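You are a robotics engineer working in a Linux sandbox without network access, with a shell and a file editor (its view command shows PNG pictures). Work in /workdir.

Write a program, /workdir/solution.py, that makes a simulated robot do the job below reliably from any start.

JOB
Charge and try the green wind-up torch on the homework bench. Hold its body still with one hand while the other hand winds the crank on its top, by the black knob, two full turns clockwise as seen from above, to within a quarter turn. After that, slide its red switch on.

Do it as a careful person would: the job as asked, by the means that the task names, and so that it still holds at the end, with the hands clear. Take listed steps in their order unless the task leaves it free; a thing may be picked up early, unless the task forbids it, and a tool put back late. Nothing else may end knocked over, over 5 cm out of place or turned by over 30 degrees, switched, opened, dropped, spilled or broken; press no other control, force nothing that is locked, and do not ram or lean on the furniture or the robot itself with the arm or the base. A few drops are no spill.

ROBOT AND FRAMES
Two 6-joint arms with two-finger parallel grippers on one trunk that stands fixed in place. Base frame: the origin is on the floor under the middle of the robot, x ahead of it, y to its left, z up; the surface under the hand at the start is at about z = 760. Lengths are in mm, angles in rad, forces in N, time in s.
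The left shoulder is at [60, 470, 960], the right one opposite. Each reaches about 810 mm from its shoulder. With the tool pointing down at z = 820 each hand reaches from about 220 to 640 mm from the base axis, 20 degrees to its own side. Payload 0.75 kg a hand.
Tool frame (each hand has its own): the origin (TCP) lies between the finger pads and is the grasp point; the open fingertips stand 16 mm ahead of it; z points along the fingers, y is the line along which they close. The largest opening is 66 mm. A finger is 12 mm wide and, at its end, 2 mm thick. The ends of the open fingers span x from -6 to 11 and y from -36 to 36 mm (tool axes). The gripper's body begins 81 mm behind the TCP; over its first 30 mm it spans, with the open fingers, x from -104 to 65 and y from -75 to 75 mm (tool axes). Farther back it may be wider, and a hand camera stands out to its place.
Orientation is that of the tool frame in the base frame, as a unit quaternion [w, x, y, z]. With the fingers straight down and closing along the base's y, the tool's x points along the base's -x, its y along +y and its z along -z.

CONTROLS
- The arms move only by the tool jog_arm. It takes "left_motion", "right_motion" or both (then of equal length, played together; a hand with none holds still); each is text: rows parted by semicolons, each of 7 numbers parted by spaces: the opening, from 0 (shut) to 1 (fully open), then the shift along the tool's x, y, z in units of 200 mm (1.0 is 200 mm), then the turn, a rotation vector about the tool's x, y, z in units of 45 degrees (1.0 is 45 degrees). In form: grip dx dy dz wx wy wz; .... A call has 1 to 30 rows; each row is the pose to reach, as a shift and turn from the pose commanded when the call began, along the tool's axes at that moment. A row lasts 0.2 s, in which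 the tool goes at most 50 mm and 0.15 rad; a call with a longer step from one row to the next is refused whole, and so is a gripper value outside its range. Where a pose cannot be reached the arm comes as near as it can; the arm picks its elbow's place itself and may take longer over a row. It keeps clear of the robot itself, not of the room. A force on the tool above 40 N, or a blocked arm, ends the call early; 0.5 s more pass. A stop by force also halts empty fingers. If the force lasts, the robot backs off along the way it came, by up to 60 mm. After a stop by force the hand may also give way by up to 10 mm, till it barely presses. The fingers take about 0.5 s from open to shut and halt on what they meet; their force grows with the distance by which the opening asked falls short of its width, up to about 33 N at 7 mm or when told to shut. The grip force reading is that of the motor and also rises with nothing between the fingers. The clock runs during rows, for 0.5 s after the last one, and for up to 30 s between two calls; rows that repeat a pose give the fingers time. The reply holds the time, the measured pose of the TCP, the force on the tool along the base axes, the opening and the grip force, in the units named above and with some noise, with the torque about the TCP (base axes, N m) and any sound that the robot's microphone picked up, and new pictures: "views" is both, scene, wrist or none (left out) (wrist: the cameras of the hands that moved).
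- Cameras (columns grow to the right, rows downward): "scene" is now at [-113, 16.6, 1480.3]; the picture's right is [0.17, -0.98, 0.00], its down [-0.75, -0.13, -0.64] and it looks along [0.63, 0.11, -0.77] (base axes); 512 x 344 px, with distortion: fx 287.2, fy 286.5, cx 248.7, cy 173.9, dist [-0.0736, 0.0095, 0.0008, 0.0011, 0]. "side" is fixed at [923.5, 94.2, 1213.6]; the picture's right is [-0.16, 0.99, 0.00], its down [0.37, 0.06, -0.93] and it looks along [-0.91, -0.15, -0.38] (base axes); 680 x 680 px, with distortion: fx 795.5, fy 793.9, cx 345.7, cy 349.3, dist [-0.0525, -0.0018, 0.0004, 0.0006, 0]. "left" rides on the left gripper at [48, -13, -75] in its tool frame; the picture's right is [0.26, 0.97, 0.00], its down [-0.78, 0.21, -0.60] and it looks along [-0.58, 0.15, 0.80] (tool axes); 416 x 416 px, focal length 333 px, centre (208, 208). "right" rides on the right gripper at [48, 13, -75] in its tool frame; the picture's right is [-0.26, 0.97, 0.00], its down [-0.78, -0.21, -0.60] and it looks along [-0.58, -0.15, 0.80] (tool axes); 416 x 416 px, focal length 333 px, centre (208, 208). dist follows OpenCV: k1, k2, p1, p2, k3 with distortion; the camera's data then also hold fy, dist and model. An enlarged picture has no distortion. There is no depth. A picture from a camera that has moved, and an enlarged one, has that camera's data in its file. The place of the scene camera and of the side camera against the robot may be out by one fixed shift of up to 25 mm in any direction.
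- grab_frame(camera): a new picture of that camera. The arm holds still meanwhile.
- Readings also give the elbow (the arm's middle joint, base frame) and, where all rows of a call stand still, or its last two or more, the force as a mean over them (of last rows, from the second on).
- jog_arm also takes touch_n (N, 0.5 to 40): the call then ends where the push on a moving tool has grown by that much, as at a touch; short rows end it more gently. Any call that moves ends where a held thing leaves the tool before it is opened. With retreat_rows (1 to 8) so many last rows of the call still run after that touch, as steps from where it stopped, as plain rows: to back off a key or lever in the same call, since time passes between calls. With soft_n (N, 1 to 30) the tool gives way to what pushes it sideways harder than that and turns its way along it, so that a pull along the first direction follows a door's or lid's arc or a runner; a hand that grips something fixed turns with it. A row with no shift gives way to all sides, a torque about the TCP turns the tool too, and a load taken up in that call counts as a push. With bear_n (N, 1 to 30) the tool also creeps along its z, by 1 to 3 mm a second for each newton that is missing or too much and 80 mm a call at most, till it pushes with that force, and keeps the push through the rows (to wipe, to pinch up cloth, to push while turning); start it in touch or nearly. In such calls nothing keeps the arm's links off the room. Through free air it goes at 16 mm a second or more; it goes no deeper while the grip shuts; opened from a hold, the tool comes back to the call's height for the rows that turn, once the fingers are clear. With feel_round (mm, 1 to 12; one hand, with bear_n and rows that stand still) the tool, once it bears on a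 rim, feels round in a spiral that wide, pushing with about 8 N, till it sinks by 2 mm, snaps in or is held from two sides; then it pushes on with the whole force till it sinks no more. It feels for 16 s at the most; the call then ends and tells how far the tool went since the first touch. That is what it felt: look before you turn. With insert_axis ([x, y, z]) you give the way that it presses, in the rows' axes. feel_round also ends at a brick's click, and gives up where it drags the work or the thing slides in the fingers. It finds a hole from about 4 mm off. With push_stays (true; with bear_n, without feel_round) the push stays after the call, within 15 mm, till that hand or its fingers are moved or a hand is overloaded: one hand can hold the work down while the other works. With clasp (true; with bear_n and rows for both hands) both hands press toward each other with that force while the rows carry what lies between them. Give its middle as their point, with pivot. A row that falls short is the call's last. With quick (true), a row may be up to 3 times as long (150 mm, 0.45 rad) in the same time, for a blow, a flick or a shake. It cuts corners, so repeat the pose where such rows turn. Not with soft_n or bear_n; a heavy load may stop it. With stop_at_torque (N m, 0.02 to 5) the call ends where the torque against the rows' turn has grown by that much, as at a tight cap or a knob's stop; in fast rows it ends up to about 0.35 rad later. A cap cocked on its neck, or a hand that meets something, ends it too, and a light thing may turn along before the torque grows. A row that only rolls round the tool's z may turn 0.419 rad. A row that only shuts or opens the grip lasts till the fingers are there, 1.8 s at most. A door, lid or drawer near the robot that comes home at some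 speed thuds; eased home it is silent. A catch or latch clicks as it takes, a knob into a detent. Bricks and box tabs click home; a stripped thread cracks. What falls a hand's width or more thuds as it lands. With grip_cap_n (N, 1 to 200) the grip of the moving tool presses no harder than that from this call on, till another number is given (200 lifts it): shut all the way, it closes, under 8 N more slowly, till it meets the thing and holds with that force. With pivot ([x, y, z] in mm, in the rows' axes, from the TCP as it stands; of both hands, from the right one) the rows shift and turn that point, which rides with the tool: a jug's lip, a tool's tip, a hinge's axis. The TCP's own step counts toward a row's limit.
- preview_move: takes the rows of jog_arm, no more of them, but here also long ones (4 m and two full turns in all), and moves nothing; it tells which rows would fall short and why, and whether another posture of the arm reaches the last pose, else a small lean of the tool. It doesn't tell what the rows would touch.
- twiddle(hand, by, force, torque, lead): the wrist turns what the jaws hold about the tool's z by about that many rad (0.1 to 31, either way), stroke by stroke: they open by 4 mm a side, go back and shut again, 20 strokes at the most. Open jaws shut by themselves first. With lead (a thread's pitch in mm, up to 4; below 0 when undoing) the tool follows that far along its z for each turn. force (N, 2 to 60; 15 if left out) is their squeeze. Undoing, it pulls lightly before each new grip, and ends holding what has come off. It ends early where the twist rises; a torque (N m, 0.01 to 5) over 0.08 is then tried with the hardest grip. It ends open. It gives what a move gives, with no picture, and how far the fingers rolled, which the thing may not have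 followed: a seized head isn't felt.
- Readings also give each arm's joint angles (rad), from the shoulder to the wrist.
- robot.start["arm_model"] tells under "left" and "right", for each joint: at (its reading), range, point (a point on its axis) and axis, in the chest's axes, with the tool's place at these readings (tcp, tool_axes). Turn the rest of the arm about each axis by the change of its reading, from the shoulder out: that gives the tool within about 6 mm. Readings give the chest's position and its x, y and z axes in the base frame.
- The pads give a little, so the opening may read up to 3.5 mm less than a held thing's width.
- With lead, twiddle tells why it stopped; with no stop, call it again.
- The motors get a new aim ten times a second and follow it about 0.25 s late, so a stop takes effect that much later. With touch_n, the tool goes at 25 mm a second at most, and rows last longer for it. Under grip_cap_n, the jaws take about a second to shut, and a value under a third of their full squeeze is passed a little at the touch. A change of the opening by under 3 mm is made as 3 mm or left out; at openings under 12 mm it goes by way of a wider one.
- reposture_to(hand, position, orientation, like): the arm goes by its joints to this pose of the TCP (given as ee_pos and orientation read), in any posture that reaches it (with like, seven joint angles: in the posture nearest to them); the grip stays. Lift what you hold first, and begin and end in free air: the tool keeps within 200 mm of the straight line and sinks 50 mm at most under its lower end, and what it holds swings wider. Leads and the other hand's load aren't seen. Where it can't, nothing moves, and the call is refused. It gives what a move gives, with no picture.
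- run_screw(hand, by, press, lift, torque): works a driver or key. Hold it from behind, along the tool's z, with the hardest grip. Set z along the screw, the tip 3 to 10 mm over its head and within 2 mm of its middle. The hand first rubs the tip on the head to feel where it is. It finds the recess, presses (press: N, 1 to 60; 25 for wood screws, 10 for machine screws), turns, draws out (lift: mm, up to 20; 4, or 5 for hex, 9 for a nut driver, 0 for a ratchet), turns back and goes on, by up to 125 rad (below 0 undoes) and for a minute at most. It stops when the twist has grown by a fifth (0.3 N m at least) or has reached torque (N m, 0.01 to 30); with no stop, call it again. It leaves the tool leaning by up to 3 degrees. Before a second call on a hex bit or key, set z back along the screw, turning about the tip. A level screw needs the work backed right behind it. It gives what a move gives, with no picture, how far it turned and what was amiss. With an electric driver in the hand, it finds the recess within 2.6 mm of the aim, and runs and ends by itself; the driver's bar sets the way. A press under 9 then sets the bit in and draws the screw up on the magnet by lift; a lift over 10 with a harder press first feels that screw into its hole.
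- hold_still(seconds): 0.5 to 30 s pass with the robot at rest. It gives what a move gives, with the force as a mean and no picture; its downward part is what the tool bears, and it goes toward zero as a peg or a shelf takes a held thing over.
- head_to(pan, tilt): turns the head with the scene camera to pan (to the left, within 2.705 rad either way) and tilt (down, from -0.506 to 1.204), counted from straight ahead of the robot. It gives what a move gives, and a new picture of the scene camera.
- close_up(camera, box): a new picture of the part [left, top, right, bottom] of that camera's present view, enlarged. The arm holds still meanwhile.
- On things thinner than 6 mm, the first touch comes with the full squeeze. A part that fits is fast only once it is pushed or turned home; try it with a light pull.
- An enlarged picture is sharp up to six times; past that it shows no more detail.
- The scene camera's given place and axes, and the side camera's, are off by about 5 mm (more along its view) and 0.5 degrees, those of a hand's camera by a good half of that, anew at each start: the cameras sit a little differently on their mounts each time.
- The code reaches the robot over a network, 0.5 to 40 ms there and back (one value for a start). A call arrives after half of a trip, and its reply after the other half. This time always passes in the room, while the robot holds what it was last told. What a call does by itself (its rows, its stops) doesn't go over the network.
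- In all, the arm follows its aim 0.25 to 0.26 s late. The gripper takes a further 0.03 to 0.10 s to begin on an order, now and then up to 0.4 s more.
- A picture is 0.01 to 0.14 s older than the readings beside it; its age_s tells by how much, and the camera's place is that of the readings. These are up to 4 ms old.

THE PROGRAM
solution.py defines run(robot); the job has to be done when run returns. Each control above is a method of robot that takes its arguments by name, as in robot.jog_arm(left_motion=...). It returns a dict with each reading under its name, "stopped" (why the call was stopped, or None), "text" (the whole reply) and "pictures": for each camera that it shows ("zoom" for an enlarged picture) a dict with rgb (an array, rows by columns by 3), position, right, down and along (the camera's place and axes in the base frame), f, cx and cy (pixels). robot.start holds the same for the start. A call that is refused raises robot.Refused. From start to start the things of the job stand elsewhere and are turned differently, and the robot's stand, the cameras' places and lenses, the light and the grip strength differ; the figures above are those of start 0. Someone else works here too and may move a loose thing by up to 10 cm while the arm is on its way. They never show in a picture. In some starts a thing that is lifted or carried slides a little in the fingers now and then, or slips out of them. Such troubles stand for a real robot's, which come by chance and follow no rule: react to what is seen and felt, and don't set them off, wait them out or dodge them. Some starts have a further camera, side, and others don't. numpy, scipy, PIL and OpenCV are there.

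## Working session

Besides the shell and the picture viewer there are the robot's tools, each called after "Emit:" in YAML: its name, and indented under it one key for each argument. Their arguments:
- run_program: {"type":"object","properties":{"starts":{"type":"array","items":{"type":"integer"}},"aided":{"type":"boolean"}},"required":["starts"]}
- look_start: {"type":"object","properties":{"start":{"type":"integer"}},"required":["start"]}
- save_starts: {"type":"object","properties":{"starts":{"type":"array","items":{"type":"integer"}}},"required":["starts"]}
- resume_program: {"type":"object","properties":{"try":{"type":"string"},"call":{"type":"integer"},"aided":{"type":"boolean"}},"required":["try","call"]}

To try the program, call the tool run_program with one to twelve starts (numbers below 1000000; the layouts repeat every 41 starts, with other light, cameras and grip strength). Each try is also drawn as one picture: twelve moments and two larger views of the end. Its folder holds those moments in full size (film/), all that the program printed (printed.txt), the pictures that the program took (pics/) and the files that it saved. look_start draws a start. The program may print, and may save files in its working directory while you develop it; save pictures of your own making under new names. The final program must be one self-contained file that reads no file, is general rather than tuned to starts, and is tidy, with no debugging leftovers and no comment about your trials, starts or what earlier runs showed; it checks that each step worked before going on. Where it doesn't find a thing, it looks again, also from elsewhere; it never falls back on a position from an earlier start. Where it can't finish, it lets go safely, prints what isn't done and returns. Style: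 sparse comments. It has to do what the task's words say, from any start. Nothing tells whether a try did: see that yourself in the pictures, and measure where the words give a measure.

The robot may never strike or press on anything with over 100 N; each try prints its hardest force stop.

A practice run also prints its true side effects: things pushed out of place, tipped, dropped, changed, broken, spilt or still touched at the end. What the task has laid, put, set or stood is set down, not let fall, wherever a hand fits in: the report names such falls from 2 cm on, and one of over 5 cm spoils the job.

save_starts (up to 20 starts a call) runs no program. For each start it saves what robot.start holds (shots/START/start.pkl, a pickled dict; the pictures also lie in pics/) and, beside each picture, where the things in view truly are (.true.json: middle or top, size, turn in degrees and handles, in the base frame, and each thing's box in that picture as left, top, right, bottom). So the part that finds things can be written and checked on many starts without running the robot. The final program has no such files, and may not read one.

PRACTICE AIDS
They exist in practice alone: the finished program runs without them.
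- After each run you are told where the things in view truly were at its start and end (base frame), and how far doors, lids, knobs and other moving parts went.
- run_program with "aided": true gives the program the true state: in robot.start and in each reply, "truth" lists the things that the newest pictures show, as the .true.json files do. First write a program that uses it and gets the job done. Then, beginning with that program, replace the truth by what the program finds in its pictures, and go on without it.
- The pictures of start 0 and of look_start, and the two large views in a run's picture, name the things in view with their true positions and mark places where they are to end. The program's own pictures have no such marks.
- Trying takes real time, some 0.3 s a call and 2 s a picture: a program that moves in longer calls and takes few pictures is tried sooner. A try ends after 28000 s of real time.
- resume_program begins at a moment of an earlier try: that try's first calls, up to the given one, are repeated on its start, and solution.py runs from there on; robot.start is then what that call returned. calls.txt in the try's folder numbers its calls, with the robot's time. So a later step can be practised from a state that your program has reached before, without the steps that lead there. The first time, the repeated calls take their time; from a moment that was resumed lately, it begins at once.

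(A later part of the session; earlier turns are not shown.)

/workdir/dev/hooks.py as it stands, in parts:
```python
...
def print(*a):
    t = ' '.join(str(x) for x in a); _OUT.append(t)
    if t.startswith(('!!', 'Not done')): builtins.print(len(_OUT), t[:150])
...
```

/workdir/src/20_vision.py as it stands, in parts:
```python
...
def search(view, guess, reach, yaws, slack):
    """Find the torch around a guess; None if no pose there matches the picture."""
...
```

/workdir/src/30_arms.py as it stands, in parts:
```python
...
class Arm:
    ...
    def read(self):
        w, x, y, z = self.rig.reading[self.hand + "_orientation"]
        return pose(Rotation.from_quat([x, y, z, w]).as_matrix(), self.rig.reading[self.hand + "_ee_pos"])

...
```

Emit:
run_program:
  starts: [4,7,9,10,16,22,24,27,28,29,33,39]
  aided: true

```text
start 4: the program ran to its end; ended at 329 s after 285 calls; force stops 0; side effects: none; picture: runs/037_start4/film.png
truly, at the start (base frame, mm): wind-up torch middle [426.0, 59.0, 782.0], turned -133.0 degrees; torch crank middle [383.0, 47.0, 823.0], turned to 0.0 degrees (shut 0.0, open 360.0); wind-up torch switch middle [453.0, 94.0, 811.0], slid to 0.0 (shut 0.0, open 14.0); battery tester key middle [605.0, 373.0, 779.0], slid to -0.0 (shut 0.0, open 2.0); battery tester middle [625.0, 405.0, 775.0], turned -90.0 degrees; calculator plus key middle [608.0, 528.0, 776.0], slid to -0.0 (shut 0.0, open 2.0); calculator equals key middle [607.0, 554.0, 776.0], slid to -0.0 (shut 0.0, open 2.0); calculator minus key middle [634.0, 529.0, 776.0], slid to -0.0 (shut 0.0, open 2.0); calculator zero key middle [605.0, 580.0, 776.0], slid to -0.0 (shut 0.0, open 2.0); calculator three key middle [633.0, 555.0, 776.0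], slid to -0.0 (shut 0.0, open 2.0); calculator times key middle [660.0, 531.0, 776.0], slid to -0.0 (shut 0.0, open 2.0); calculator two key middle [631.0, 581.0, 776.0], slid to -0.0 (shut 0.0, open 2.0); calculator clear key middle [604.0, 606.0, 776.0], slid to -0.0 (shut 0.0, open 2.0); calculator six key middle [659.0, 557.0, 776.0], slid to -0.0 (shut 0.0, open 2.0); calculator divide key middle [686.0, 532.0, 776.0], slid to -0.0 (shut 0.0, open 2.0); rechargeable battery middle [728.0, 374.0, 771.0], turned -90.0 degrees
truly, at the end (base frame, mm): wind-up torch middle [444.0, 32.0, 782.0], turned -103.0 degrees; torch crank middle [414.0, 4.0, 823.0], turned to 731.4 degrees (shut 0.0, open 360.0); wind-up torch switch middle [447.0, 61.0, 811.0], slid to 14.0 (shut 0.0, open 14.0); reading award middle [430.0, -300.0, 760.0], its own corners [[360.0, -408.0, 760.0], [508.0, -402.0, 760.0], [500.0, -192.0, 760.0], [352.0, -198.0, 760.0]], 100% lying open; battery tester key middle [605.0, 373.0, 779.0], slid to -0.0 (shut 0.0, open 2.0); big pink eraser middle [615.0, -435.0, 769.0], turned -82.0 degrees
truly, parts that move: torch crank turns from 0 (shut) to 360 (open) degrees: 0 at the start, -1.7 to 731.4 on the way, 731.4 at the end; wind-up torch switch slides from 0 (shut) to 14 (open) mm: 0 at the start, 0 to 14 on the way, 14 at the end; battery tester key slides from 0 (shut) to 2 (open) mm: -0 at the start, -0 to -0 on the way, -0 at the end; calculator plus key slides from 0 (shut) to 2 (open) mm: -0 at the start, -0 to -0 on the way, -0 at the end; calculator equals key slides from 0 (shut) to 2 (open) mm: -0 at the start, -0 to -0 on the way, -0 at the end; calculator minus key slides from 0 (shut) to 2 (open) mm: -0 at the start, -0 to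 -0 on the way, -0 at the end; calculator zero key slides from 0 (shut) to 2 (open) mm: -0 at the start, -0 to -0 on the way, -0 at the end; calculator three key slides from 0 (shut) to 2 (open) mm: -0 at the start, -0 to -0 on the way, -0 at the end

start 7: the program ran to its end; ended at 379 s after 326 calls; force stops 0; side effects: none; picture: runs/037_start7/film.png
truly, at the start (base frame, mm): wind-up torch middle [405.0, 78.0, 782.0], turned 147.0 degrees; torch crank middle [385.0, 119.0, 823.0], turned to 0.0 degrees (shut 0.0, open 360.0); wind-up torch switch middle [444.0, 58.0, 811.0], slid to 0.0 (shut 0.0, open 14.0); reading award middle [430.0, -350.0, 760.0], its own corners [[360.0, -458.0, 760.0], [508.0, -452.0, 760.0], [500.0, -242.0, 760.0], [352.0, -248.0, 760.0]], 100% lying open
truly, at the end (base frame, mm): wind-up torch middle [408.0, 55.0, 782.0], turned -87.0 degrees; torch crank middle [387.0, 21.0, 823.0], turned to 733.9 degrees (shut 0.0, open 360.0); wind-up torch switch middle [403.0, 84.0, 811.0], slid to 14.0 (shut 0.0, open 14.0); reading award middle [430.0, -350.0, 760.0], its own corners [[360.0, -458.0, 760.0], [508.0, -452.0, 760.0], [500.0, -242.0, 760.0], [352.0, -248.0, 760.0]], 100% lying open; battery tester key middle [605.0, 323.0, 779.0], slid to -0.0 (shut 0.0, open 2.0); big pink eraser middle [615.0, -485.0, 769.0], turned -82.0 degrees
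truly, parts that move: torch crank turns from 0 (shut) to 360 (open) degrees: 0 at the start, -0.5 to 733.9 on the way, 733.9 at the end; wind-up torch switch slides from 0 (shut) to 14 (open) mm: 0 at the start, 0 to 14 on the way, 14 at the end; battery tester key slides from 0 (shut) to 2 (open) mm: -0 at the start, -0 to -0 on the way, -0 at the end; calculator plus key slides from 0 (shut) to 2 (open) mm: -0 at the start, -0 to -0 on the way, -0 at the end; bench left drawer slides from 0 (shut) to 328 (open) mm: 0 at the start, 0 to 0 on the way, 0 at the end; bench right drawer slides from 0 (shut) to 328 (open) mm: 0 at the start, 0 to 0 on the way, 0 at the end

start 9: the program ran to its end; ended at 353 s after 312 calls; force stops 0; side effects: none; picture: runs/037_start9/film.png
truly, at the start (base frame, mm): wind-up torch middle [536.0, 18.0, 782.0], turned -88.0 degrees; torch crank middle [514.0, -21.0, 823.0], turned to 0.0 degrees (shut 0.0, open 360.0); wind-up torch switch middle [530.0, 62.0, 811.0], slid to 0.0 (shut 0.0, open 14.0); battery tester key middle [655.0, 373.0, 779.0], slid to -0.0 (shut 0.0, open 2.0); reading award middle [480.0, -300.0, 760.0], its own corners [[410.0, -408.0, 760.0], [558.0, -402.0, 760.0], [550.0, -193.0, 760.0], [402.0, -198.0, 760.0]], 100% lying open
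truly, at the end (base frame, mm): wind-up torch middle [471.0, 19.0, 782.0], turned -102.0 degrees; torch crank middle [442.0, -9.0, 823.0], turned to 732.6 degrees (shut 0.0, open 360.0); wind-up torch switch middle [473.0, 48.0, 811.0], slid to 14.0 (shut 0.0, open 14.0); reading award middle [480.0, -300.0, 760.0], its own corners [[410.0, -408.0, 760.0], [558.0, -402.0, 760.0], [550.0, -193.0, 760.0], [402.0, -198.0, 760.0]], 100% lying open
truly, parts that move: torch crank turns from 0 (shut) to 360 (open) degrees: 0 at the start, -0.5 to 732.6 on the way, 732.6 at the end; wind-up torch switch slides from 0 (shut) to 14 (open) mm: 0 at the start, 0 to 14 on the way, 14 at the end; battery tester key slides from 0 (shut) to 2 (open) mm: -0 at the start, -0 to -0 on the way, -0 at the end; bench left drawer slides from 0 (shut) to 328 (open) mm: 0 at the start, 0 to 0 on the way, 0 at the end; bench right drawer slides from 0 (shut) to 328 (open) mm: 0 at the start, 0 to 0 on the way, 0 at the end; label maker power key slides from 0 (shut) to 2 (open) mm: -0 at the start, -0 to -0 on the way, -0 at the end

start 10: the program ran to its end; ended at 418 s after 360 calls; force stops 0; side effects: none; picture: runs/037_start10/film.png
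truly, at the start (base frame, mm): wind-up torch middle [431.0, 159.0, 782.0], turned 34.0 degrees; torch crank middle [476.0, 161.0, 823.0], turned to 0.0 degrees (shut 0.0, open 360.0); wind-up torch switch middle [397.0, 132.0, 811.0], slid to 0.0 (shut 0.0, open 14.0); reading award middle [480.0, -350.0, 760.0], its own corners [[410.0, -458.0, 760.0], [558.0, -452.0, 760.0], [550.0, -243.0, 760.0], [402.0, -248.0, 760.0]], 100% lying open; rubber stamp middle [665.0, -190.0, 794.0], turned -85.0 degrees
truly, at the end (base frame, mm): wind-up torch middle [451.0, 68.0, 782.0], turned -101.0 degrees; torch crank middle [422.0, 37.0, 823.0], turned to 726.8 degrees (shut 0.0, open 360.0); wind-up torch switch middle [452.0, 97.0, 811.0], slid to 14.0 (shut 0.0, open 14.0); reading award middle [480.0, -350.0, 760.0], its own corners [[410.0, -458.0, 760.0], [558.0, -452.0, 760.0], [550.0, -243.0, 760.0], [402.0, -248.0, 760.0]], 100% lying open
truly, parts that move: torch crank turns from 0 (shut) to 360 (open) degrees: 0 at the start, -0.3 to 726.9 on the way, 726.8 at the end; wind-up torch switch slides from 0 (shut) to 14 (open) mm: 0 at the start, 0 to 14 on the way, 14 at the end; battery tester key slides from 0 (shut) to 2 (open) mm: -0 at the start, -0 to -0 on the way, -0 at the end; bench left drawer slides from 0 (shut) to 328 (open) mm: 0 at the start, 0 to 0 on the way, 0 at the end; calculator plus key slides from 0 (shut) to 2 (open) mm: -0 at the start, -0 to -0 on the way, -0 at the end; calculator minus key slides from 0 (shut) to 2 (open) mm: -0 at the start, -0 to -0 on the way, -0 at the end; calculator equals key slides from 0 (shut) to 2 (open) mm: -0 at the start, -0 to -0 on the way, -0 at the end; calculator times key slides from 0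 (shut) to 2 (open) mm: -0 at the start, -0 to -0 on the way, -0 at the end

start 16: the program ran to its end; ended at 328 s after 278 calls; force stops 0; side effects: none; picture: runs/037_start16/film.png
truly, at the start (base frame, mm): wind-up torch middle [513.0, -25.0, 782.0], turned -39.0 degrees; torch crank middle [529.0, -67.0, 823.0], turned to 0.0 degrees (shut 0.0, open 360.0); wind-up torch switch middle [477.0, 0.0, 811.0], slid to 0.0 (shut 0.0, open 14.0); reading award middle [480.0, -350.0, 760.0], its own corners [[410.0, -458.0, 760.0], [558.0, -452.0, 760.0], [550.0, -243.0, 760.0], [402.0, -248.0, 760.0]], 100% lying open
truly, at the end (base frame, mm): wind-up torch middle [458.0, 14.0, 782.0], turned -101.0 degrees; torch crank middle [430.0, -16.0, 823.0], turned to 730.2 degrees (shut 0.0, open 360.0); wind-up torch switch middle [460.0, 43.0, 811.0], slid to 14.0 (shut 0.0, open 14.0); reading award middle [480.0, -350.0, 760.0], its own corners [[410.0, -458.0, 760.0], [558.0, -452.0, 760.0], [550.0, -243.0, 760.0], [402.0, -248.0, 760.0]], 100% lying open
truly, parts that move: torch crank turns from 0 (shut) to 360 (open) degrees: 0 at the start, 0 to 730.3 on the way, 730.2 at the end; wind-up torch switch slides from 0 (shut) to 14 (open) mm: 0 at the start, 0 to 14 on the way, 14 at the end; battery tester key slides from 0 (shut) to 2 (open) mm: -0 at the start, -0 to -0 on the way, -0 at the end; bench left drawer slides from 0 (shut) to 328 (open) mm: 0 at the start, 0 to 0 on the way, 0 at the end; bench right drawer slides from 0 (shut) to 328 (open) mm: 0 at the start, 0 to 0 on the way, 0 at the end
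26 !! NOSIGHT

start 22: the program ran to its end; ended at 329 s after 288 calls; force stops 0; side effects: none; picture: runs/037_start22/film.png
truly, at the start (base frame, mm): wind-up torch middle [453.0, 130.0, 782.0], turned -124.0 degrees; torch crank middle [412.0, 111.0, 823.0], turned to 0.0 degrees (shut 0.0, open 360.0); wind-up torch switch middle [473.0, 168.0, 811.0], slid to 0.0 (shut 0.0, open 14.0)
truly, at the end (base frame, mm): wind-up torch middle [462.0, 29.0, 782.0], turned -104.0 degrees; torch crank middle [433.0, 3.0, 823.0], turned to 736.2 degrees (shut 0.0, open 360.0); wind-up torch switch middle [465.0, 59.0, 811.0], slid to 14.0 (shut 0.0, open 14.0); reading award middle [480.0, -400.0, 760.0], its own corners [[410.0, -508.0, 760.0], [558.0, -502.0, 760.0], [550.0, -293.0, 760.0], [402.0, -298.0, 760.0]], 100% lying open
truly, parts that move: torch crank turns from 0 (shut) to 360 (open) degrees: 0 at the start, -2.5 to 736.3 on the way, 736.2 at the end; wind-up torch switch slides from 0 (shut) to 14 (open) mm: 0 at the start, 0 to 14 on the way, 14 at the end; battery tester key slides from 0 (shut) to 2 (open) mm: -0 at the start, -0 to -0 on the way, -0 at the end; bench left drawer slides from 0 (shut) to 328 (open) mm: 0 at the start, 0 to 0 on the way, 0 at the end; calculator plus key slides from 0 (shut) to 2 (open) mm: -0 at the start, -0 to -0 on the way, -0 at the end; calculator minus key slides from 0 (shut) to 2 (open) mm: -0 at the start, -0 to -0 on the way, -0 at the end; calculator equals key slides from 0 (shut) to 2 (open) mm: -0 at the start, -0 to -0 on the way, -0 at the end; calculator times key slides from 0 (shut) to 2 (open) mm: -0 at the start, -0 to -0 on the way, -0 at the end

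start 24: the program ran to its end; ended at 311 s after 231 calls; force stops 0; side effects: none; picture: runs/037_start24/film.png
truly, at the start (base frame, mm): wind-up torch middle [337.0, 132.0, 782.0], turned 55.0 degrees; torch crank middle [378.0, 150.0, 823.0], turned to 0.0 degrees (shut 0.0, open 360.0); wind-up torch switch middle [316.0, 94.0, 811.0], slid to 0.0 (shut 0.0, open 14.0); reading award middle [380.0, -100.0, 760.0], its own corners [[310.0, -208.0, 760.0], [458.0, -202.0, 760.0], [450.0, 8.0, 760.0], [302.0, 2.0, 760.0]], 100% lying open; rubber stamp middle [565.0, 60.0, 794.0], turned -85.0 degrees; big pink eraser middle [565.0, -235.0, 769.0], turned -82.0 degrees; reading log pad middle [620.0, -95.0, 764.0], turned -92.0 degrees; bench right drawer middle [473.0, -104.0, 647.0], slid to 0.0 (shut 0.0, open 328.0)
truly, at the end (base frame, mm): wind-up torch middle [396.0, 103.0, 782.0], turned 44.0 degrees; torch crank middle [437.0, 111.0, 823.0], turned to 730.3 degrees (shut 0.0, open 360.0); wind-up torch switch middle [378.0, 80.0, 811.0], slid to 14.0 (shut 0.0, open 14.0); hundreds rod bottom bead middle [545.0, -355.0, 781.0], slid to -0.0 (shut 0.0, open 23.0); tens rod bottom bead middle [545.0, -405.0, 781.0], slid to -0.0 (shut 0.0, open 23.0); ones rod bottom bead middle [545.0, -455.0, 781.0], slid to -0.0 (shut 0.0, open 23.0); hundreds rod third bead middle [570.0, -355.0, 781.0], slid to -0.0 (shut 0.0, open 23.0); tens rod third bead middle [570.0, -405.0, 781.0], slid to -0.0 (shut 0.0, open 23.0); ones rod third bead middle [570.0, -455.0, 781.0], slid to -0.0 (shut 0.0, open 23.0); battery tester key middle [555.0, 573.0, 779.0], slid to -0.0 (shut 0.0, open 2.0); hundreds rod second bead middle [594.0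, -355.0, 781.0], slid to -0.0 (shut 0.0, open 23.0); tens rod second bead middle [594.0, -405.0, 781.0], slid to -0.0 (shut 0.0, open 23.0); reading award middle [380.0, -100.0, 760.0], its own corners [[310.0, -208.0, 760.0], [458.0, -202.0, 760.0], [450.0, 8.0, 760.0], [302.0, 2.0, 760.0]], 100% lying open; ones rod second bead middle [594.0, -455.0, 781.0], slid to -0.0 (shut 0.0, open 23.0); big pink eraser middle [565.0, -235.0, 769.0], turned -82.0 degrees; sums worksheet middle [630.0, 400.0, 760.0], its own corners [[525.0, 474.0, 760.0], [525.0, 326.0, 760.0], [735.0, 326.0, 760.0], [735.0, 474.0, 760.0]], 100% lying open
truly, parts that move: torch crank turns from 0 (shut) to 360 (open) degrees: 0 at the start, 0 to 730.3 on the way, 730.3 at the end; wind-up torch switch slides from 0 (shut) to 14 (open) mm: 0 at the start, 0 to 14 on the way, 14 at the end; bench right drawer slides from 0 (shut) to 328 (open) mm: 0 at the start, 0 to 0 on the way, 0 at the end; hundreds rod bottom bead slides from 0 (shut) to 23 (open) mm: -0 at the start, -0 to -0 on the way, -0 at the end; tens rod bottom bead slides from 0 (shut) to 23 (open) mm: -0 at the start, -0 to -0 on the way, -0 at the end; ones rod bottom bead slides from 0 (shut) to 23 (open) mm: -0 at the start, -0 to -0 on the way, -0 at the end; hundreds rod third bead slides from 0 (shut) to 23 (open) mm: -0 at the start, -0 to -0 on the way, -0 at the end; tens rod third bead slides from 0 (shut) to 23 (open) mm: -0 at the start, -0 to -0 on the way, -0 at the end

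start 27: the program ran to its end; ended at 317 s after 270 calls; force stops 0; side effects: none; picture: runs/037_start27/film.png
truly, at the start (base frame, mm): wind-up torch middle [499.0, 227.0, 782.0], turned -59.0 degrees; torch crank middle [498.0, 182.0, 823.0], turned to 0.0 degrees (shut 0.0, open 360.0); wind-up torch switch middle [473.0, 263.0, 811.0], slid to 0.0 (shut 0.0, open 14.0); reading award middle [430.0, -300.0, 760.0], its own corners [[360.0, -408.0, 760.0], [508.0, -402.0, 760.0], [500.0, -192.0, 760.0], [352.0, -198.0, 760.0]], 100% lying open; rubber stamp middle [615.0, -140.0, 794.0], turned -85.0 degrees; battery tester key middle [605.0, 373.0, 779.0], slid to -0.0 (shut 0.0, open 2.0)
truly, at the end (base frame, mm): wind-up torch middle [423.0, 40.0, 782.0], turned -92.0 degrees; torch crank middle [399.0, 6.0, 823.0], turned to 731.0 degrees (shut 0.0, open 360.0); wind-up torch switch middle [420.0, 69.0, 811.0], slid to 14.0 (shut 0.0, open 14.0); reading award middle [430.0, -300.0, 760.0], its own corners [[360.0, -408.0, 760.0], [508.0, -402.0, 760.0], [500.0, -192.0, 760.0], [352.0, -198.0, 760.0]], 100% lying open; battery tester key middle [605.0, 373.0, 779.0], slid to -0.0 (shut 0.0, open 2.0)
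truly, parts that move: torch crank turns from 0 (shut) to 360 (open) degrees: 0 at the start, -1.3 to 731 on the way, 731 at the end; wind-up torch switch slides from 0 (shut) to 14 (open) mm: 0 at the start, 0 to 14 on the way, 14 at the end; battery tester key slides from 0 (shut) to 2 (open) mm: -0 at the start, -0 to -0 on the way, -0 at the end; bench left drawer slides from 0 (shut) to 328 (open) mm: 0 at the start, 0 to 0 on the way, 0 at the end; calculator plus key slides from 0 (shut) to 2 (open) mm: -0 at the start, -0 to -0 on the way, -0 at the end; calculator minus key slides from 0 (shut) to 2 (open) mm: -0 at the start, -0 to -0 on the way, -0 at the end; calculator times key slides from 0 (shut) to 2 (open) mm: -0 at the start, -0 to -0 on the way, -0 at the end; calculator divide key slides from 0 (shut) to 2 (open) mm: -0 at the start, -0 to -0 on the way, -0 at the end

start 28: the program ran to its end; ended at 303 s after 259 calls; force stops 0; side effects: none; picture: runs/037_start28/film.png
truly, at the start (base frame, mm): wind-up torch middle [431.0, 80.0, 782.0], turned -89.0 degrees; torch crank middle [408.0, 42.0, 823.0], turned to 0.0 degrees (shut 0.0, open 360.0); wind-up torch switch middle [426.0, 124.0, 811.0], slid to 0.0 (shut 0.0, open 14.0); rubber stamp middle [615.0, -190.0, 794.0], turned -85.0 degrees; reading award middle [430.0, -350.0, 760.0], its own corners [[360.0, -458.0, 760.0], [508.0, -452.0, 760.0], [500.0, -243.0, 760.0], [352.0, -248.0, 760.0]], 100% lying open
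truly, at the end (base frame, mm): wind-up torch middle [469.0, 16.0, 782.0], turned -96.0 degrees; torch crank middle [443.0, -16.0, 823.0], turned to 730.1 degrees (shut 0.0, open 360.0); wind-up torch switch middle [468.0, 45.0, 811.0], slid to 14.0 (shut 0.0, open 14.0); reading award middle [430.0, -350.0, 760.0], its own corners [[360.0, -458.0, 760.0], [508.0, -452.0, 760.0], [500.0, -243.0, 760.0], [352.0, -248.0, 760.0]], 100% lying open; big pink eraser middle [615.0, -485.0, 769.0], turned -82.0 degrees; battery tester middle [625.0, 355.0, 775.0], turned -90.0 degrees
truly, parts that move: torch crank turns from 0 (shut) to 360 (open) degrees: 0 at the start, -2.1 to 730.2 on the way, 730.1 at the end; wind-up torch switch slides from 0 (shut) to 14 (open) mm: 0 at the start, 0 to 14 on the way, 14 at the end; battery tester key slides from 0 (shut) to 2 (open) mm: -0 at the start, -0 to -0 on the way, -0 at the end; bench left drawer slides from 0 (shut) to 328 (open) mm: 0 at the start, 0 to 0 on the way, 0 at the end; calculator plus key slides from 0 (shut) to 2 (open) mm: -0 at the start, -0 to -0 on the way, -0 at the end; calculator minus key slides from 0 (shut) to 2 (open) mm: -0 at the start, -0 to -0 on the way, -0 at the end; bench right drawer slides from 0 (shut) to 328 (open) mm: 0 at the start, 0 to 0 on the way, 0 at the end
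18 !! NOSIGHT

start 29: the program ran to its end; ended at 365 s after 311 calls; force stops 0; side effects: none; picture: runs/037_start29/film.png
truly, at the start (base frame, mm): wind-up torch middle [488.0, 254.0, 782.0], turned -32.0 degrees; torch crank middle [508.0, 214.0, 823.0], turned to 0.0 degrees (shut 0.0, open 360.0); wind-up torch switch middle [449.0, 274.0, 811.0], slid to 0.0 (shut 0.0, open 14.0); reading award middle [430.0, -300.0, 760.0], its own corners [[360.0, -408.0, 760.0], [508.0, -402.0, 760.0], [500.0, -193.0, 760.0], [352.0, -198.0, 760.0]], 100% lying open; rubber stamp middle [615.0, -140.0, 794.0], turned -85.0 degrees
truly, at the end (base frame, mm): wind-up torch middle [408.0, 59.0, 782.0], turned -92.0 degrees; torch crank middle [384.0, 26.0, 823.0], turned to 733.3 degrees (shut 0.0, open 360.0); wind-up torch switch middle [405.0, 88.0, 811.0], slid to 14.0 (shut 0.0, open 14.0); reading award middle [430.0, -300.0, 760.0], its own corners [[360.0, -408.0, 760.0], [508.0, -402.0, 760.0], [500.0, -193.0, 760.0], [352.0, -198.0, 760.0]], 100% lying open; battery tester key middle [605.0, 373.0, 779.0], slid to -0.0 (shut 0.0, open 2.0); big pink eraser middle [615.0, -435.0, 769.0], turned -82.0 degrees
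truly, parts that move: torch crank turns from 0 (shut) to 360 (open) degrees: 0 at the start, 0 to 733.3 on the way, 733.3 at the end; wind-up torch switch slides from 0 (shut) to 14 (open) mm: 0 at the start, 0 to 14 on the way, 14 at the end; battery tester key slides from 0 (shut) to 2 (open) mm: -0 at the start, -0 to -0 on the way, -0 at the end; bench left drawer slides from 0 (shut) to 328 (open) mm: 0 at the start, 0 to 0 on the way, 0 at the end; calculator plus key slides from 0 (shut) to 2 (open) mm: -0 at the start, -0 to -0 on the way, -0 at the end; calculator minus key slides from 0 (shut) to 2 (open) mm: -0 at the start, -0 to -0 on the way, -0 at the end; calculator equals key slides from 0 (shut) to 2 (open) mm: -0 at the start, -0 to -0 on the way, -0 at the end; calculator times key slides from 0 (shut) to 2 (open) mm: -0 at the start, -0 to -0 on the way, -0 at the end

start 33: the program ran to its end; ended at 365 s after 308 calls; force stops 0; side effects: none; picture: runs/037_start33/film.png
truly, at the start (base frame, mm): wind-up torch middle [437.0, -50.0, 782.0], turned -147.0 degrees; torch crank middle [392.0, -52.0, 823.0], turned to 0.0 degrees (shut 0.0, open 360.0); wind-up torch switch middle [471.0, -23.0, 811.0], slid to 0.0 (shut 0.0, open 14.0); battery tester key middle [605.0, 273.0, 779.0], slid to -0.0 (shut 0.0, open 2.0)
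truly, at the end (base frame, mm): wind-up torch middle [446.0, 35.0, 782.0], turned -103.0 degrees; torch crank middle [417.0, 8.0, 823.0], turned to 733.5 degrees (shut 0.0, open 360.0); wind-up torch switch middle [449.0, 65.0, 811.0], slid to 14.0 (shut 0.0, open 14.0); reading award middle [430.0, -400.0, 760.0], its own corners [[360.0, -508.0, 760.0], [508.0, -502.0, 760.0], [500.0, -293.0, 760.0], [352.0, -298.0, 760.0]], 100% lying open; calculator plus key middle [608.0, 428.0, 776.0], slid to -0.0 (shut 0.0, open 2.0); calculator equals key middle [607.0, 454.0, 776.0], slid to -0.0 (shut 0.0, open 2.0); calculator zero key middle [606.0, 480.0, 776.0], slid to -0.0 (shut 0.0, open 2.0); battery tester key middle [605.0, 273.0, 779.0], slid to -0.0 (shut 0.0, open 2.0); calculator clear key middle [604.0, 506.0, 776.0], slid to -0.0 (shut 0.0, open 2.0)
truly, parts that move: torch crank turns from 0 (shut) to 360 (open) degrees: 0 at the start, -1.8 to 733.5 on the way, 733.5 at the end; wind-up torch switch slides from 0 (shut) to 14 (open) mm: 0 at the start, 0 to 14 on the way, 14 at the end; battery tester key slides from 0 (shut) to 2 (open) mm: -0 at the start, -0 to -0 on the way, -0 at the end; calculator plus key slides from 0 (shut) to 2 (open) mm: -0 at the start, -0 to -0 on the way, -0 at the end; calculator equals key slides from 0 (shut) to 2 (open) mm: -0 at the start, -0 to -0 on the way, -0 at the end; calculator zero key slides from 0 (shut) to 2 (open) mm: -0 at the start, -0 to -0 on the way, -0 at the end; bench left drawer slides from 0 (shut) to 328 (open) mm: 0 at the start, 0 to 0 on the way, 0 at the end; bench right drawer slides from 0 (shut) to 328 (open) mm: 0 at the start, 0 to 0 on the way, 0 at the end
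18 !! NOSIGHT

start 39: the program ran to its end; ended at 367 s after 317 calls; force stops 0; side effects: none; picture: runs/037_start39/film.png
truly, at the start (base frame, mm): wind-up torch middle [523.0, -66.0, 782.0], turned -177.0 degrees; torch crank middle [484.0, -45.0, 823.0], turned to 0.0 degrees (shut 0.0, open 360.0); wind-up torch switch middle [567.0, -59.0, 811.0], slid to 0.0 (shut 0.0, open 14.0); battery tester key middle [605.0, 323.0, 779.0], slid to -0.0 (shut 0.0, open 2.0); reading award middle [430.0, -350.0, 760.0], its own corners [[360.0, -458.0, 760.0], [508.0, -452.0, 760.0], [500.0, -243.0, 760.0], [352.0, -248.0, 760.0]], 100% lying open; sums worksheet middle [680.0, 150.0, 760.0], its own corners [[575.0, 224.0, 760.0], [575.0, 76.0, 760.0], [785.0, 76.0, 760.0], [785.0, 224.0, 760.0]], 100% lying open
truly, at the end (base frame, mm): wind-up torch middle [457.0, -24.0, 782.0], turned 102.0 degrees; torch crank middle [473.0, 14.0, 823.0], turned to 731.9 degrees (shut 0.0, open 360.0); wind-up torch switch middle [467.0, -52.0, 811.0], slid to 14.0 (shut 0.0, open 14.0); reading award middle [430.0, -350.0, 760.0], its own corners [[360.0, -458.0, 760.0], [508.0, -452.0, 760.0], [500.0, -243.0, 760.0], [352.0, -248.0, 760.0]], 100% lying open; battery tester key middle [605.0, 323.0, 779.0], slid to -0.0 (shut 0.0, open 2.0)
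truly, parts that move: torch crank turns from 0 (shut) to 360 (open) degrees: 0 at the start, 0 to 731.9 on the way, 731.9 at the end; wind-up torch switch slides from 0 (shut) to 14 (open) mm: 0 at the start, 0 to 14 on the way, 14 at the end; battery tester key slides from 0 (shut) to 2 (open) mm: -0 at the start, -0 to -0 on the way, -0 at the end; calculator plus key slides from 0 (shut) to 2 (open) mm: -0 at the start, -0 to -0 on the way, -0 at the end; bench right drawer slides from 0 (shut) to 328 (open) mm: 0 at the start, 0 to 0 on the way, 0 at the end; bench left drawer slides from 0 (shut) to 328 (open) mm: 0 at the start, 0 to 0 on the way, 0 at the end; label maker power key slides from 0 (shut) to 2 (open) mm: -0 at the start, -0 to -0 on the way, -0 at the end; label maker delete key slides from 0 (shut) to 2 (open) mm: -0 at the start, -0 to -0 on the way, -0 at the end
```

```bash
cd /workdir && cat > dev/sum.py <<'EOF'
import sys,re,glob,numpy as np
for d in sys.argv[1:]:
    L=open(d+'/log.txt').read().split('\n')
    steps=[]; phase=''; T={}; F=0; fs=[]; sunk=[]; stops=0; sw=[]; errs=[]
    for l in L:
        if l.startswith('>>'):
            w=l.split()
            if w[1] in('survey','carry','wind','change_hands','switch_on','push_switch','let_go'): steps.append(w[1][:3]+(w[2][0] if len(w)>2 else ''))
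            if w[1] in('wind','change_hands','switch_on','let_go'): phase=w[1]
        if l.startswith('!!'): steps.append(l[3:40])
        m=re.search(r'T \[([-\d.]+), ([-\d.]+), ([-\d.]+)\] yaw ([-\d.]+) tilt (\d+)',l)
        if m: T.setdefault(phase,[]).append([float(x) for x in m.groups()])
        m=re.search(r'F=\[([-\d.]+), ([-\d.]+), ([-\d.]+)\]',l)
        if m: F=max(F,np.linalg.norm([float(x) for x in m.groups()]))
        if 'SUNK' in l: sunk.append(float(l.split()[1]))
        if 'stopped in row' in l: stops+=1
        m=re.search(r'LABOUR f=([\d.]+)',l)
        if m: (fs if phase=='wind' else sw).append(float(m.group(1)))
    o=''
    for p in('wind','change_hands','switch_on'):
        if p in T:
            t=np.array(T[p]); o+=' %s d%.0f y%.0f z%.0f t%.0f'%(p[:3],np.linalg.norm(t[:,:2]-t[0,:2],axis=1).max(),abs((t[:,3]-t[0,3]+180)%360-180).max(),t[:,2].max()-782,t[:,4].max())
    print(d.split('/')[-1],' '.join(steps),'|',o,'| Fmax %.0f stops %d sunk %.1f strokes %d f %.0f sw %.0f'%(F,stops,max(sunk+[0]),len(fs),max(fs+[0]),max(sw+[0])))
EOF
python3 dev/sum.py runs/037_*
```

```text
037_start10 sur carl carl winr chal swil pusl let |  win d7 y1 z1 t0 cha d0 y0 z1 t0 swi d0 y0 z0 t0 | Fmax 33 stops 0 sunk 0.1 strokes 25 f 8 sw 9
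037_start16 sur carl NOSIGHT winr chal swil pusl let |  win d15 y3 z1 t0 cha d1 y0 z0 t0 swi d1 y0 z0 t0 | Fmax 35 stops 0 sunk 0.6 strokes 19 f 6 sw 9
037_start22 sur carl winr chal swil pusl let |  win d2 y0 z1 t0 cha d1 y0 z1 t0 swi d1 y0 z0 t0 | Fmax 28 stops 0 sunk 0.3 strokes 20 f 8 sw 3
037_start24 sur carl winl char swir pusr let |  win d5 y3 z1 t0 cha d1 y0 z1 t0 swi d1 y0 z0 t0 | Fmax 38 stops 0 sunk 0.4 strokes 14 f 8 sw 0
037_start27 sur carl winr chal swil pusl let |  win d4 y1 z1 t0 cha d0 y0 z1 t0 swi d1 y0 z0 t0 | Fmax 30 stops 0 sunk 0.0 strokes 18 f 9 sw 9
037_start28 sur NOSIGHT sur winr chal swil pusl let |  win d12 y3 z1 t0 cha d0 y0 z0 t0 swi d0 y0 z0 t0 | Fmax 35 stops 0 sunk 0.0 strokes 19 f 7 sw 9
037_start29 sur carl winr chal swil pusl pusl let |  win d7 y1 z1 t0 cha d1 y0 z0 t0 swi d1 y0 z0 t0 | Fmax 32 stops 0 sunk 0.3 strokes 20 f 6 sw 15
037_start33 sur NOSIGHT sur carl winr chal swil pusl let |  win d10 y4 z1 t0 cha d0 y0 z1 t0 swi d0 y0 z0 t0 | Fmax 33 stops 0 sunk 0.0 strokes 21 f 7 sw 6
037_start39 sur carr carr winl char swir pusr let |  win d4 y1 z1 t0 cha d1 y0 z0 t0 swi d0 y0 z0 t0 | Fmax 34 stops 0 sunk 0.4 strokes 21 f 7 sw 9
037_start4 sur carl winr chal swil pusl let |  win d10 y2 z1 t0 cha d0 y0 z0 t0 swi d0 y0 z0 t0 | Fmax 32 stops 0 sunk 0.0 strokes 20 f 6 sw 9
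037_start7 sur carl carl carl winr chal swil pusl let |  win d5 y0 z1 t0 cha d1 y1 z1 t0 swi d1 y1 z0 t0 | Fmax 32 stops 0 sunk 23.3 strokes 19 f 6 sw 9
037_start9 sur carl carl winr chal swil pusl let |  win d5 y1 z1 t0 cha d1 y0 z1 t0 swi d1 y0 z0 t0 | Fmax 33 stops 1 sunk 29.9 strokes 20 f 9 sw 9
```

```bash
cd /workdir && for s in 16 28 4; do echo == $s; grep -E "LABOUR" runs/037_start$s/log.txt | cut -c1-170 | head -24; done
```

```text
== 16
    LABOUR f=4.0 err [0.1 0.5 0.9] torch [464.5  21.5] -100.3 crank 1  T [471.0, 20.0, 782.0] yaw -98.0 tilt 0 crank 38.5 sw 0.0
    LABOUR f=3.9 err [0.5 0.2 1.9] torch [464.4  21.7] -100.3 crank 39  T [471.0, 20.0, 782.0] yaw -98.0 tilt 0 crank 87.8 sw -0.0
    LABOUR f=3.8 err [-1.3  0.3 -0.6] torch [464.   21.5] -100.4 crank 88  T [471.0, 20.0, 782.0] yaw -98.0 tilt 0 crank 125.8 sw 0.0
    LABOUR f=4.0 err [-0.1  1.8 -0.2] torch [462.9  21.3] -100.6 crank 127  T [470.0, 20.0, 782.0] yaw -98.0 tilt 0 crank 154.5 sw 0.0
    LABOUR f=3.8 err [-1.3  2.3 -0.3] torch [461.5  20.4] -100.8 crank 156  T [468.0, 19.0, 782.0] yaw -99.0 tilt 0 crank 183.8 sw 0.0
    LABOUR f=4.3 err [1.5 1.6 1. ] torch [461.1  20. ] -100.8 crank 186  T [468.0, 19.0, 782.0] yaw -99.0 tilt 0 crank 224.1 sw 0.0
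    LABOUR f=4.4 err [ 1.8  2.1 -2.8] torch [460.   19.8] -101.0 crank 225  T [466.0, 18.0, 782.0] yaw -99.0 tilt 0 crank 263.4 sw -0.0
    LABOUR f=5.0 err [1.8 0.7 0.4] torch [459.9  19.7] -101.0 crank 265  T [466.0, 18.0, 782.0] yaw -99.0 tilt 0 crank 303.2 sw -0.0
    LABOUR f=5.5 err [1.6 1.1 0.9] torch [459.4  18.9] -100.9 crank 305  T [466.0, 17.0, 782.0] yaw -99.0 tilt 0 crank 342.5 sw -0.0
    LABOUR f=6.1 err [-1.1  1.9  1. ] torch [459.3  19. ] -100.8 crank 342  T [466.0, 17.0, 782.0] yaw -99.0 tilt 0 crank 384.0 sw -0.0
    LABOUR f=5.5 err [0.8 0.7 0.1] torch [458.9  19. ] -101.0 crank 385  T [465.0, 17.0, 782.0] yaw -99.0 tilt 0 crank 422.8 sw -0.0
    LABOUR f=5.4 err [ 0.5 -1.3 -2.8] torch [458.7  19. ] -101.0 crank 423  T [465.0, 17.0, 782.0] yaw -99.0 tilt 0 crank 458.7 sw -0.0
    LABOUR f=5.8 err [-1.2  1.2  1.1] torch [457.8  18.5] -101.2 crank 459  T [464.0, 17.0, 782.0] yaw -99.0 tilt 0 crank 497.3 sw 0.0
    LABOUR f=5.9 err [0.9 0.8 0.6] torch [457.4  18.1] -101.3 crank 498  T [464.0, 17.0, 782.0] yaw -99.0 tilt 0 crank 525.8 sw 0.0
    LABOUR f=5.6 err [0.4 1.5 1.6] torch [456.7  17.5] -101.4 crank 527  T [463.0, 16.0, 782.0] yaw -100.0 tilt 0 crank 566.8 sw 0.0
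    LABOUR f=5.6 err [ 2.  -1.1  1. ] torch [456.3  17.2] -101.3 crank 567  T [462.0, 15.0, 783.0] yaw -100.0 tilt 0 crank 609.9 sw 0.0
    LABOUR f=5.1 err [ 1.1 -0.5  0.9] torch [455.   16.7] -101.5 crank 612  T [460.0, 15.0, 782.0] yaw -101.0 tilt 0 crank 651.4 sw -0.0
    LABOUR f=5.0 err [-0.3  2.2  0.7] torch [453.9  16.1] -101.7 crank 652  T [459.0, 14.0, 782.0] yaw -101.0 tilt 0 crank 689.8 sw -0.0
    LABOUR f=5.3 err [ 0.4  2.2 -1.3] torch [453.1  15.6] -101.7 crank 689  T [458.0, 13.0, 782.0] yaw -101.0 tilt 0 crank 730.2 sw 0.0
    LABOUR f=0.0 err [-4.2  0.8  4.6] torch [453.1  15.1] -101.8 travel -5.9  T [459.0, 14.0, 782.0] yaw -101.0 tilt 0 crank 730.3 sw 0.0
    LABOUR f=3.0 err [-1.1  2.7  4.7] torch [452.8  14.8] -101.7 travel -2.0  T [459.0, 14.0, 782.0] yaw -101.0 tilt 0 crank 730.3 sw 0.0
    LABOUR f=3.0 err [-3.   3.9  4.4] torch [452.7  14.8] -101.6 travel -0.0  T [459.0, 14.0, 782.0] yaw -101.0 tilt 0 crank 730.3 sw 0.3
    LABOUR f=6.0 err [-3.2  3.7  4.8] torch [452.6  14.8] -101.5 travel 1.8  T [459.0, 14.0, 782.0] yaw -101.0 tilt 0 crank 730.3 sw 1.9
    LABOUR f=9.0 err [4.4 0.  4.4] torch [452.5  15. ] -101.5 travel 11.2  T [458.0, 14.0, 782.0] yaw -101.0 tilt 0 crank 730.3 sw 11.5
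== 28
    LABOUR f=4.0 err [-1.3 -1.3  0.2] torch [469.7  24.6] -94.7 crank 0  T [478.0, 20.0, 782.0] yaw -93.0 tilt 0 crank 43.0 sw 0.0
    LABOUR f=4.1 err [-0.6 -1.4  1. ] torch [469.5  25.4] -94.8 crank 43  T [478.0, 21.0, 782.0] yaw -93.0 tilt 0 crank 89.3 sw 0.0
    LABOUR f=4.6 err [-1.9 -0.5 -0.4] torch [469.2  25.3] -94.8 crank 90  T [478.0, 21.0, 782.0] yaw -93.0 tilt 0 crank 115.6 sw 0.0
    LABOUR f=5.1 err [-3.4  2.   4. ] torch [467.5  24.3] -95.1 crank 116  T [476.0, 20.0, 782.0] yaw -93.0 tilt 0 crank 154.2 sw 0.0
    LABOUR f=5.8 err [-0.6  2.2  0.9] torch [466.3  23.8] -95.5 crank 154  T [475.0, 19.0, 782.0] yaw -94.0 tilt 0 crank 184.9 sw 0.0
    LABOUR f=6.1 err [-0.   1.6  2. ] torch [465.7  23.5] -95.5 crank 186  T [474.0, 19.0, 782.0] yaw -94.0 tilt 0 crank 215.8 sw 0.0
    LABOUR f=6.4 err [-0.8 -1.7 -0.5] torch [465.3  23.1] -95.5 crank 216  T [473.0, 18.0, 782.0] yaw -95.0 tilt 0 crank 251.2 sw 0.0
    LABOUR f=6.0 err [-0.4 -0.6  0.7] torch [465.2  22.9] -95.5 crank 253  T [473.0, 18.0, 782.0] yaw -95.0 tilt 0 crank 294.0 sw -0.0
    LABOUR f=5.7 err [-0.   0.7  1. ] torch [464.8  22.8] -95.6 crank 295  T [473.0, 18.0, 782.0] yaw -95.0 tilt 0 crank 333.6 sw 0.0
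    LABOUR f=5.7 err [ 0.7  0.1 -1.9] torch [463.8  22.2] -95.6 crank 333  T [472.0, 17.0, 782.0] yaw -95.0 tilt 0 crank 376.1 sw -0.0
    LABOUR f=6.0 err [-2.1 -1.7  0.8] torch [463.8  22.1] -95.6 crank 377  T [472.0, 17.0, 782.0] yaw -95.0 tilt 0 crank 421.3 sw 0.0
    LABOUR f=6.2 err [-3.2 -2.1  0.7] torch [463.7  22. ] -95.7 crank 422  T [472.0, 17.0, 782.0] yaw -95.0 tilt 0 crank 465.2 sw 0.0
    LABOUR f=7.3 err [-0.6  1.1  1.2] torch [463.4  21.8] -95.7 crank 465  T [472.0, 17.0, 782.0] yaw -95.0 tilt 0 crank 504.4 sw 0.0
    LABOUR f=7.2 err [0.5 1.9 1.2] torch [462.8  21.6] -95.9 crank 505  T [471.0, 17.0, 782.0] yaw -95.0 tilt 0 crank 537.4 sw 0.0
    LABOUR f=7.0 err [0.8 0.8 0. ] torch [462.3  21.5] -96.1 crank 538  T [470.0, 16.0, 782.0] yaw -95.0 tilt 0 crank 571.0 sw 0.0
    LABOUR f=6.9 err [ 0.1 -0.7  1. ] torch [462.1  21.6] -95.9 crank 572  T [470.0, 16.0, 783.0] yaw -95.0 tilt 0 crank 615.3 sw 0.0
    LABOUR f=6.6 err [-0.9 -1.4 -0.1] torch [461.6  21.2] -96.1 crank 617  T [469.0, 16.0, 783.0] yaw -96.0 tilt 0 crank 658.1 sw 0.0
    LABOUR f=6.0 err [ 1.1  0.9 -0.7] torch [461.3  21.1] -96.1 crank 659  T [469.0, 16.0, 782.0] yaw -96.0 tilt 0 crank 694.3 sw -0.0
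    LABOUR f=6.5 err [-0.3  0.2  0.3] torch [461.2  21.3] -95.8 crank 695  T [469.0, 16.0, 782.0] yaw -96.0 tilt 0 crank 729.9 sw -0.0
    LABOUR f=0.0 err [-2.   2.3  3.7] torch [461.1  20.9] -95.9 travel -4.1  T [469.0, 16.0, 782.0] yaw -96.0 tilt 0 crank 730.1 sw 0.0
    LABOUR f=0.0 err [-2.6  3.4  3.8] torch [461.1  20.9] -95.9 travel -1.7  T [469.0, 16.0, 782.0] yaw -96.0 tilt 0 crank 730.1 sw 0.0
    LABOUR f=0.0 err [-4.1  3.9  3.7] torch [461.   20.7] -95.9 travel -0.8  T [469.0, 16.0, 782.0] yaw -96.0 tilt 0 crank 730.1 sw 0.2
    LABOUR f=3.0 err [-1.2  2.7  3.6] torch [461.1  20.6] -96.0 travel 3.0  T [469.0, 16.0, 782.0] yaw -96.0 tilt 0 crank 730.1 sw 4.0
    LABOUR f=3.0 err [-1.4  2.7  3.6] torch [461.   20.6] -96.0 travel 6.6  T [469.0, 16.0, 782.0] yaw -96.0 tilt 0 crank 730.1 sw 7.9
== 4
    LABOUR f=4.0 err [-0.1  0.7  0.2] torch [445.9  40.1] -100.8 crank 0  T [452.0, 36.0, 782.0] yaw -101.0 tilt 0 crank 38.4 sw 0.0
    LABOUR f=3.8 err [-0.8  0.4  0.7] torch [445.8  40.1] -100.7 crank 39  T [452.0, 36.0, 782.0] yaw -101.0 tilt 0 crank 87.9 sw 0.0
    LABOUR f=3.7 err [-3.  -1.1 -2.1] torch [443.6  38.7] -101.1 crank 88  T [450.0, 35.0, 782.0] yaw -101.0 tilt 0 crank 120.7 sw 0.0
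    LABOUR f=4.6 err [-1.   1.3  1.3] torch [443.   38.5] -101.3 crank 122  T [450.0, 34.0, 782.0] yaw -101.0 tilt 0 crank 149.6 sw 0.0
    LABOUR f=4.7 err [-0.7  2.3  0.6] torch [442.   38.1] -101.4 crank 152  T [449.0, 34.0, 782.0] yaw -102.0 tilt 0 crank 178.5 sw 0.0
    LABOUR f=5.0 err [ 1.2  1.7 -0. ] torch [441.5  38. ] -101.5 crank 180  T [448.0, 34.0, 782.0] yaw -102.0 tilt 0 crank 209.5 sw 0.0
    LABOUR f=4.9 err [ 1.4 -1.   0.2] torch [441.6  38. ] -101.5 crank 210  T [448.0, 34.0, 782.0] yaw -102.0 tilt 0 crank 253.8 sw 0.0
    LABOUR f=4.4 err [ 0.4 -0.7 -1.9] torch [441.7  38.1] -101.5 crank 256  T [448.0, 34.0, 782.0] yaw -102.0 tilt 0 crank 298.7 sw 0.0
    LABOUR f=4.2 err [ 1.7  1.1 -0.4] torch [441.5  38.1] -101.4 crank 300  T [448.0, 34.0, 782.0] yaw -102.0 tilt 0 crank 327.9 sw 0.0
    LABOUR f=4.9 err [-0.8  0.6  0.7] torch [441.2  37.7] -101.4 crank 329  T [447.0, 33.0, 782.0] yaw -102.0 tilt 0 crank 368.0 sw 0.0
    LABOUR f=4.6 err [ 0.1  0.4 -0.5] torch [441.   37.7] -101.5 crank 369  T [447.0, 33.0, 782.0] yaw -102.0 tilt 0 crank 406.6 sw 0.0
    LABOUR f=4.5 err [-0.3  0.1  0.7] torch [440.9  37.8] -101.7 crank 407  T [447.0, 33.0, 782.0] yaw -102.0 tilt 0 crank 454.9 sw 0.0
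    LABOUR f=4.5 err [-1.9  1.3  1.7] torch [440.6  37.3] -101.7 crank 455  T [447.0, 33.0, 782.0] yaw -102.0 tilt 0 crank 493.9 sw 0.0
    LABOUR f=4.6 err [-1.4  2.3  1.1] torch [440.   36.6] -101.8 crank 495  T [446.0, 33.0, 782.0] yaw -102.0 tilt 0 crank 534.1 sw 0.0
    LABOUR f=5.0 err [1.1 1.2 0.1] torch [439.5  36.5] -101.8 crank 536  T [446.0, 32.0, 782.0] yaw -103.0 tilt 0 crank 577.5 sw 0.0
    LABOUR f=5.0 err [ 0.9 -0.8 -0.8] torch [439.6  36.4] -101.8 crank 578  T [446.0, 32.0, 783.0] yaw -103.0 tilt 0 crank 621.3 sw 0.0
    LABOUR f=4.6 err [-1.1 -0.   0.3] torch [439.5  36.4] -101.7 crank 622  T [446.0, 32.0, 783.0] yaw -103.0 tilt 0 crank 653.3 sw 0.0
    LABOUR f=4.5 err [0.6 2.  0.9] torch [438.5  35.9] -101.9 crank 657  T [445.0, 32.0, 782.0] yaw -103.0 tilt 0 crank 681.9 sw 0.0
    LABOUR f=5.0 err [ 1.6  1.6 -0.9] torch [438.3  35.8] -102.1 crank 683  T [444.0, 32.0, 782.0] yaw -103.0 tilt 0 crank 710.2 sw 0.0
    LABOUR f=5.7 err [ 0.1  1.  -0.8] torch [438.2  35.8] -102.1 crank 711  T [444.0, 32.0, 782.0] yaw -103.0 tilt 0 crank 731.3 sw 0.0
    LABOUR f=0.0 err [-4.6  2.2  4.9] torch [438.3  35.4] -102.3 travel -7.4  T [444.0, 32.0, 782.0] yaw -103.0 tilt 0 crank 731.4 sw 0.0
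    LABOUR f=3.0 err [0.1 2.6 5. ] torch [438.2  35.5] -102.3 travel -2.3  T [444.0, 32.0, 782.0] yaw -103.0 tilt 0 crank 731.4 sw 0.0
    LABOUR f=3.0 err [-2.   4.5  5. ] torch [438.2  35.4] -102.3 travel 0.6  T [444.0, 32.0, 782.0] yaw -103.0 tilt 0 crank 731.4 sw 0.2
    LABOUR f=3.0 err [-4.7  6.5  5.1] torch [438.3  35.4] -102.3 travel 0.9  T [444.0, 32.0, 782.0] yaw -103.0 tilt 0 crank 731.4 sw 0.5
```

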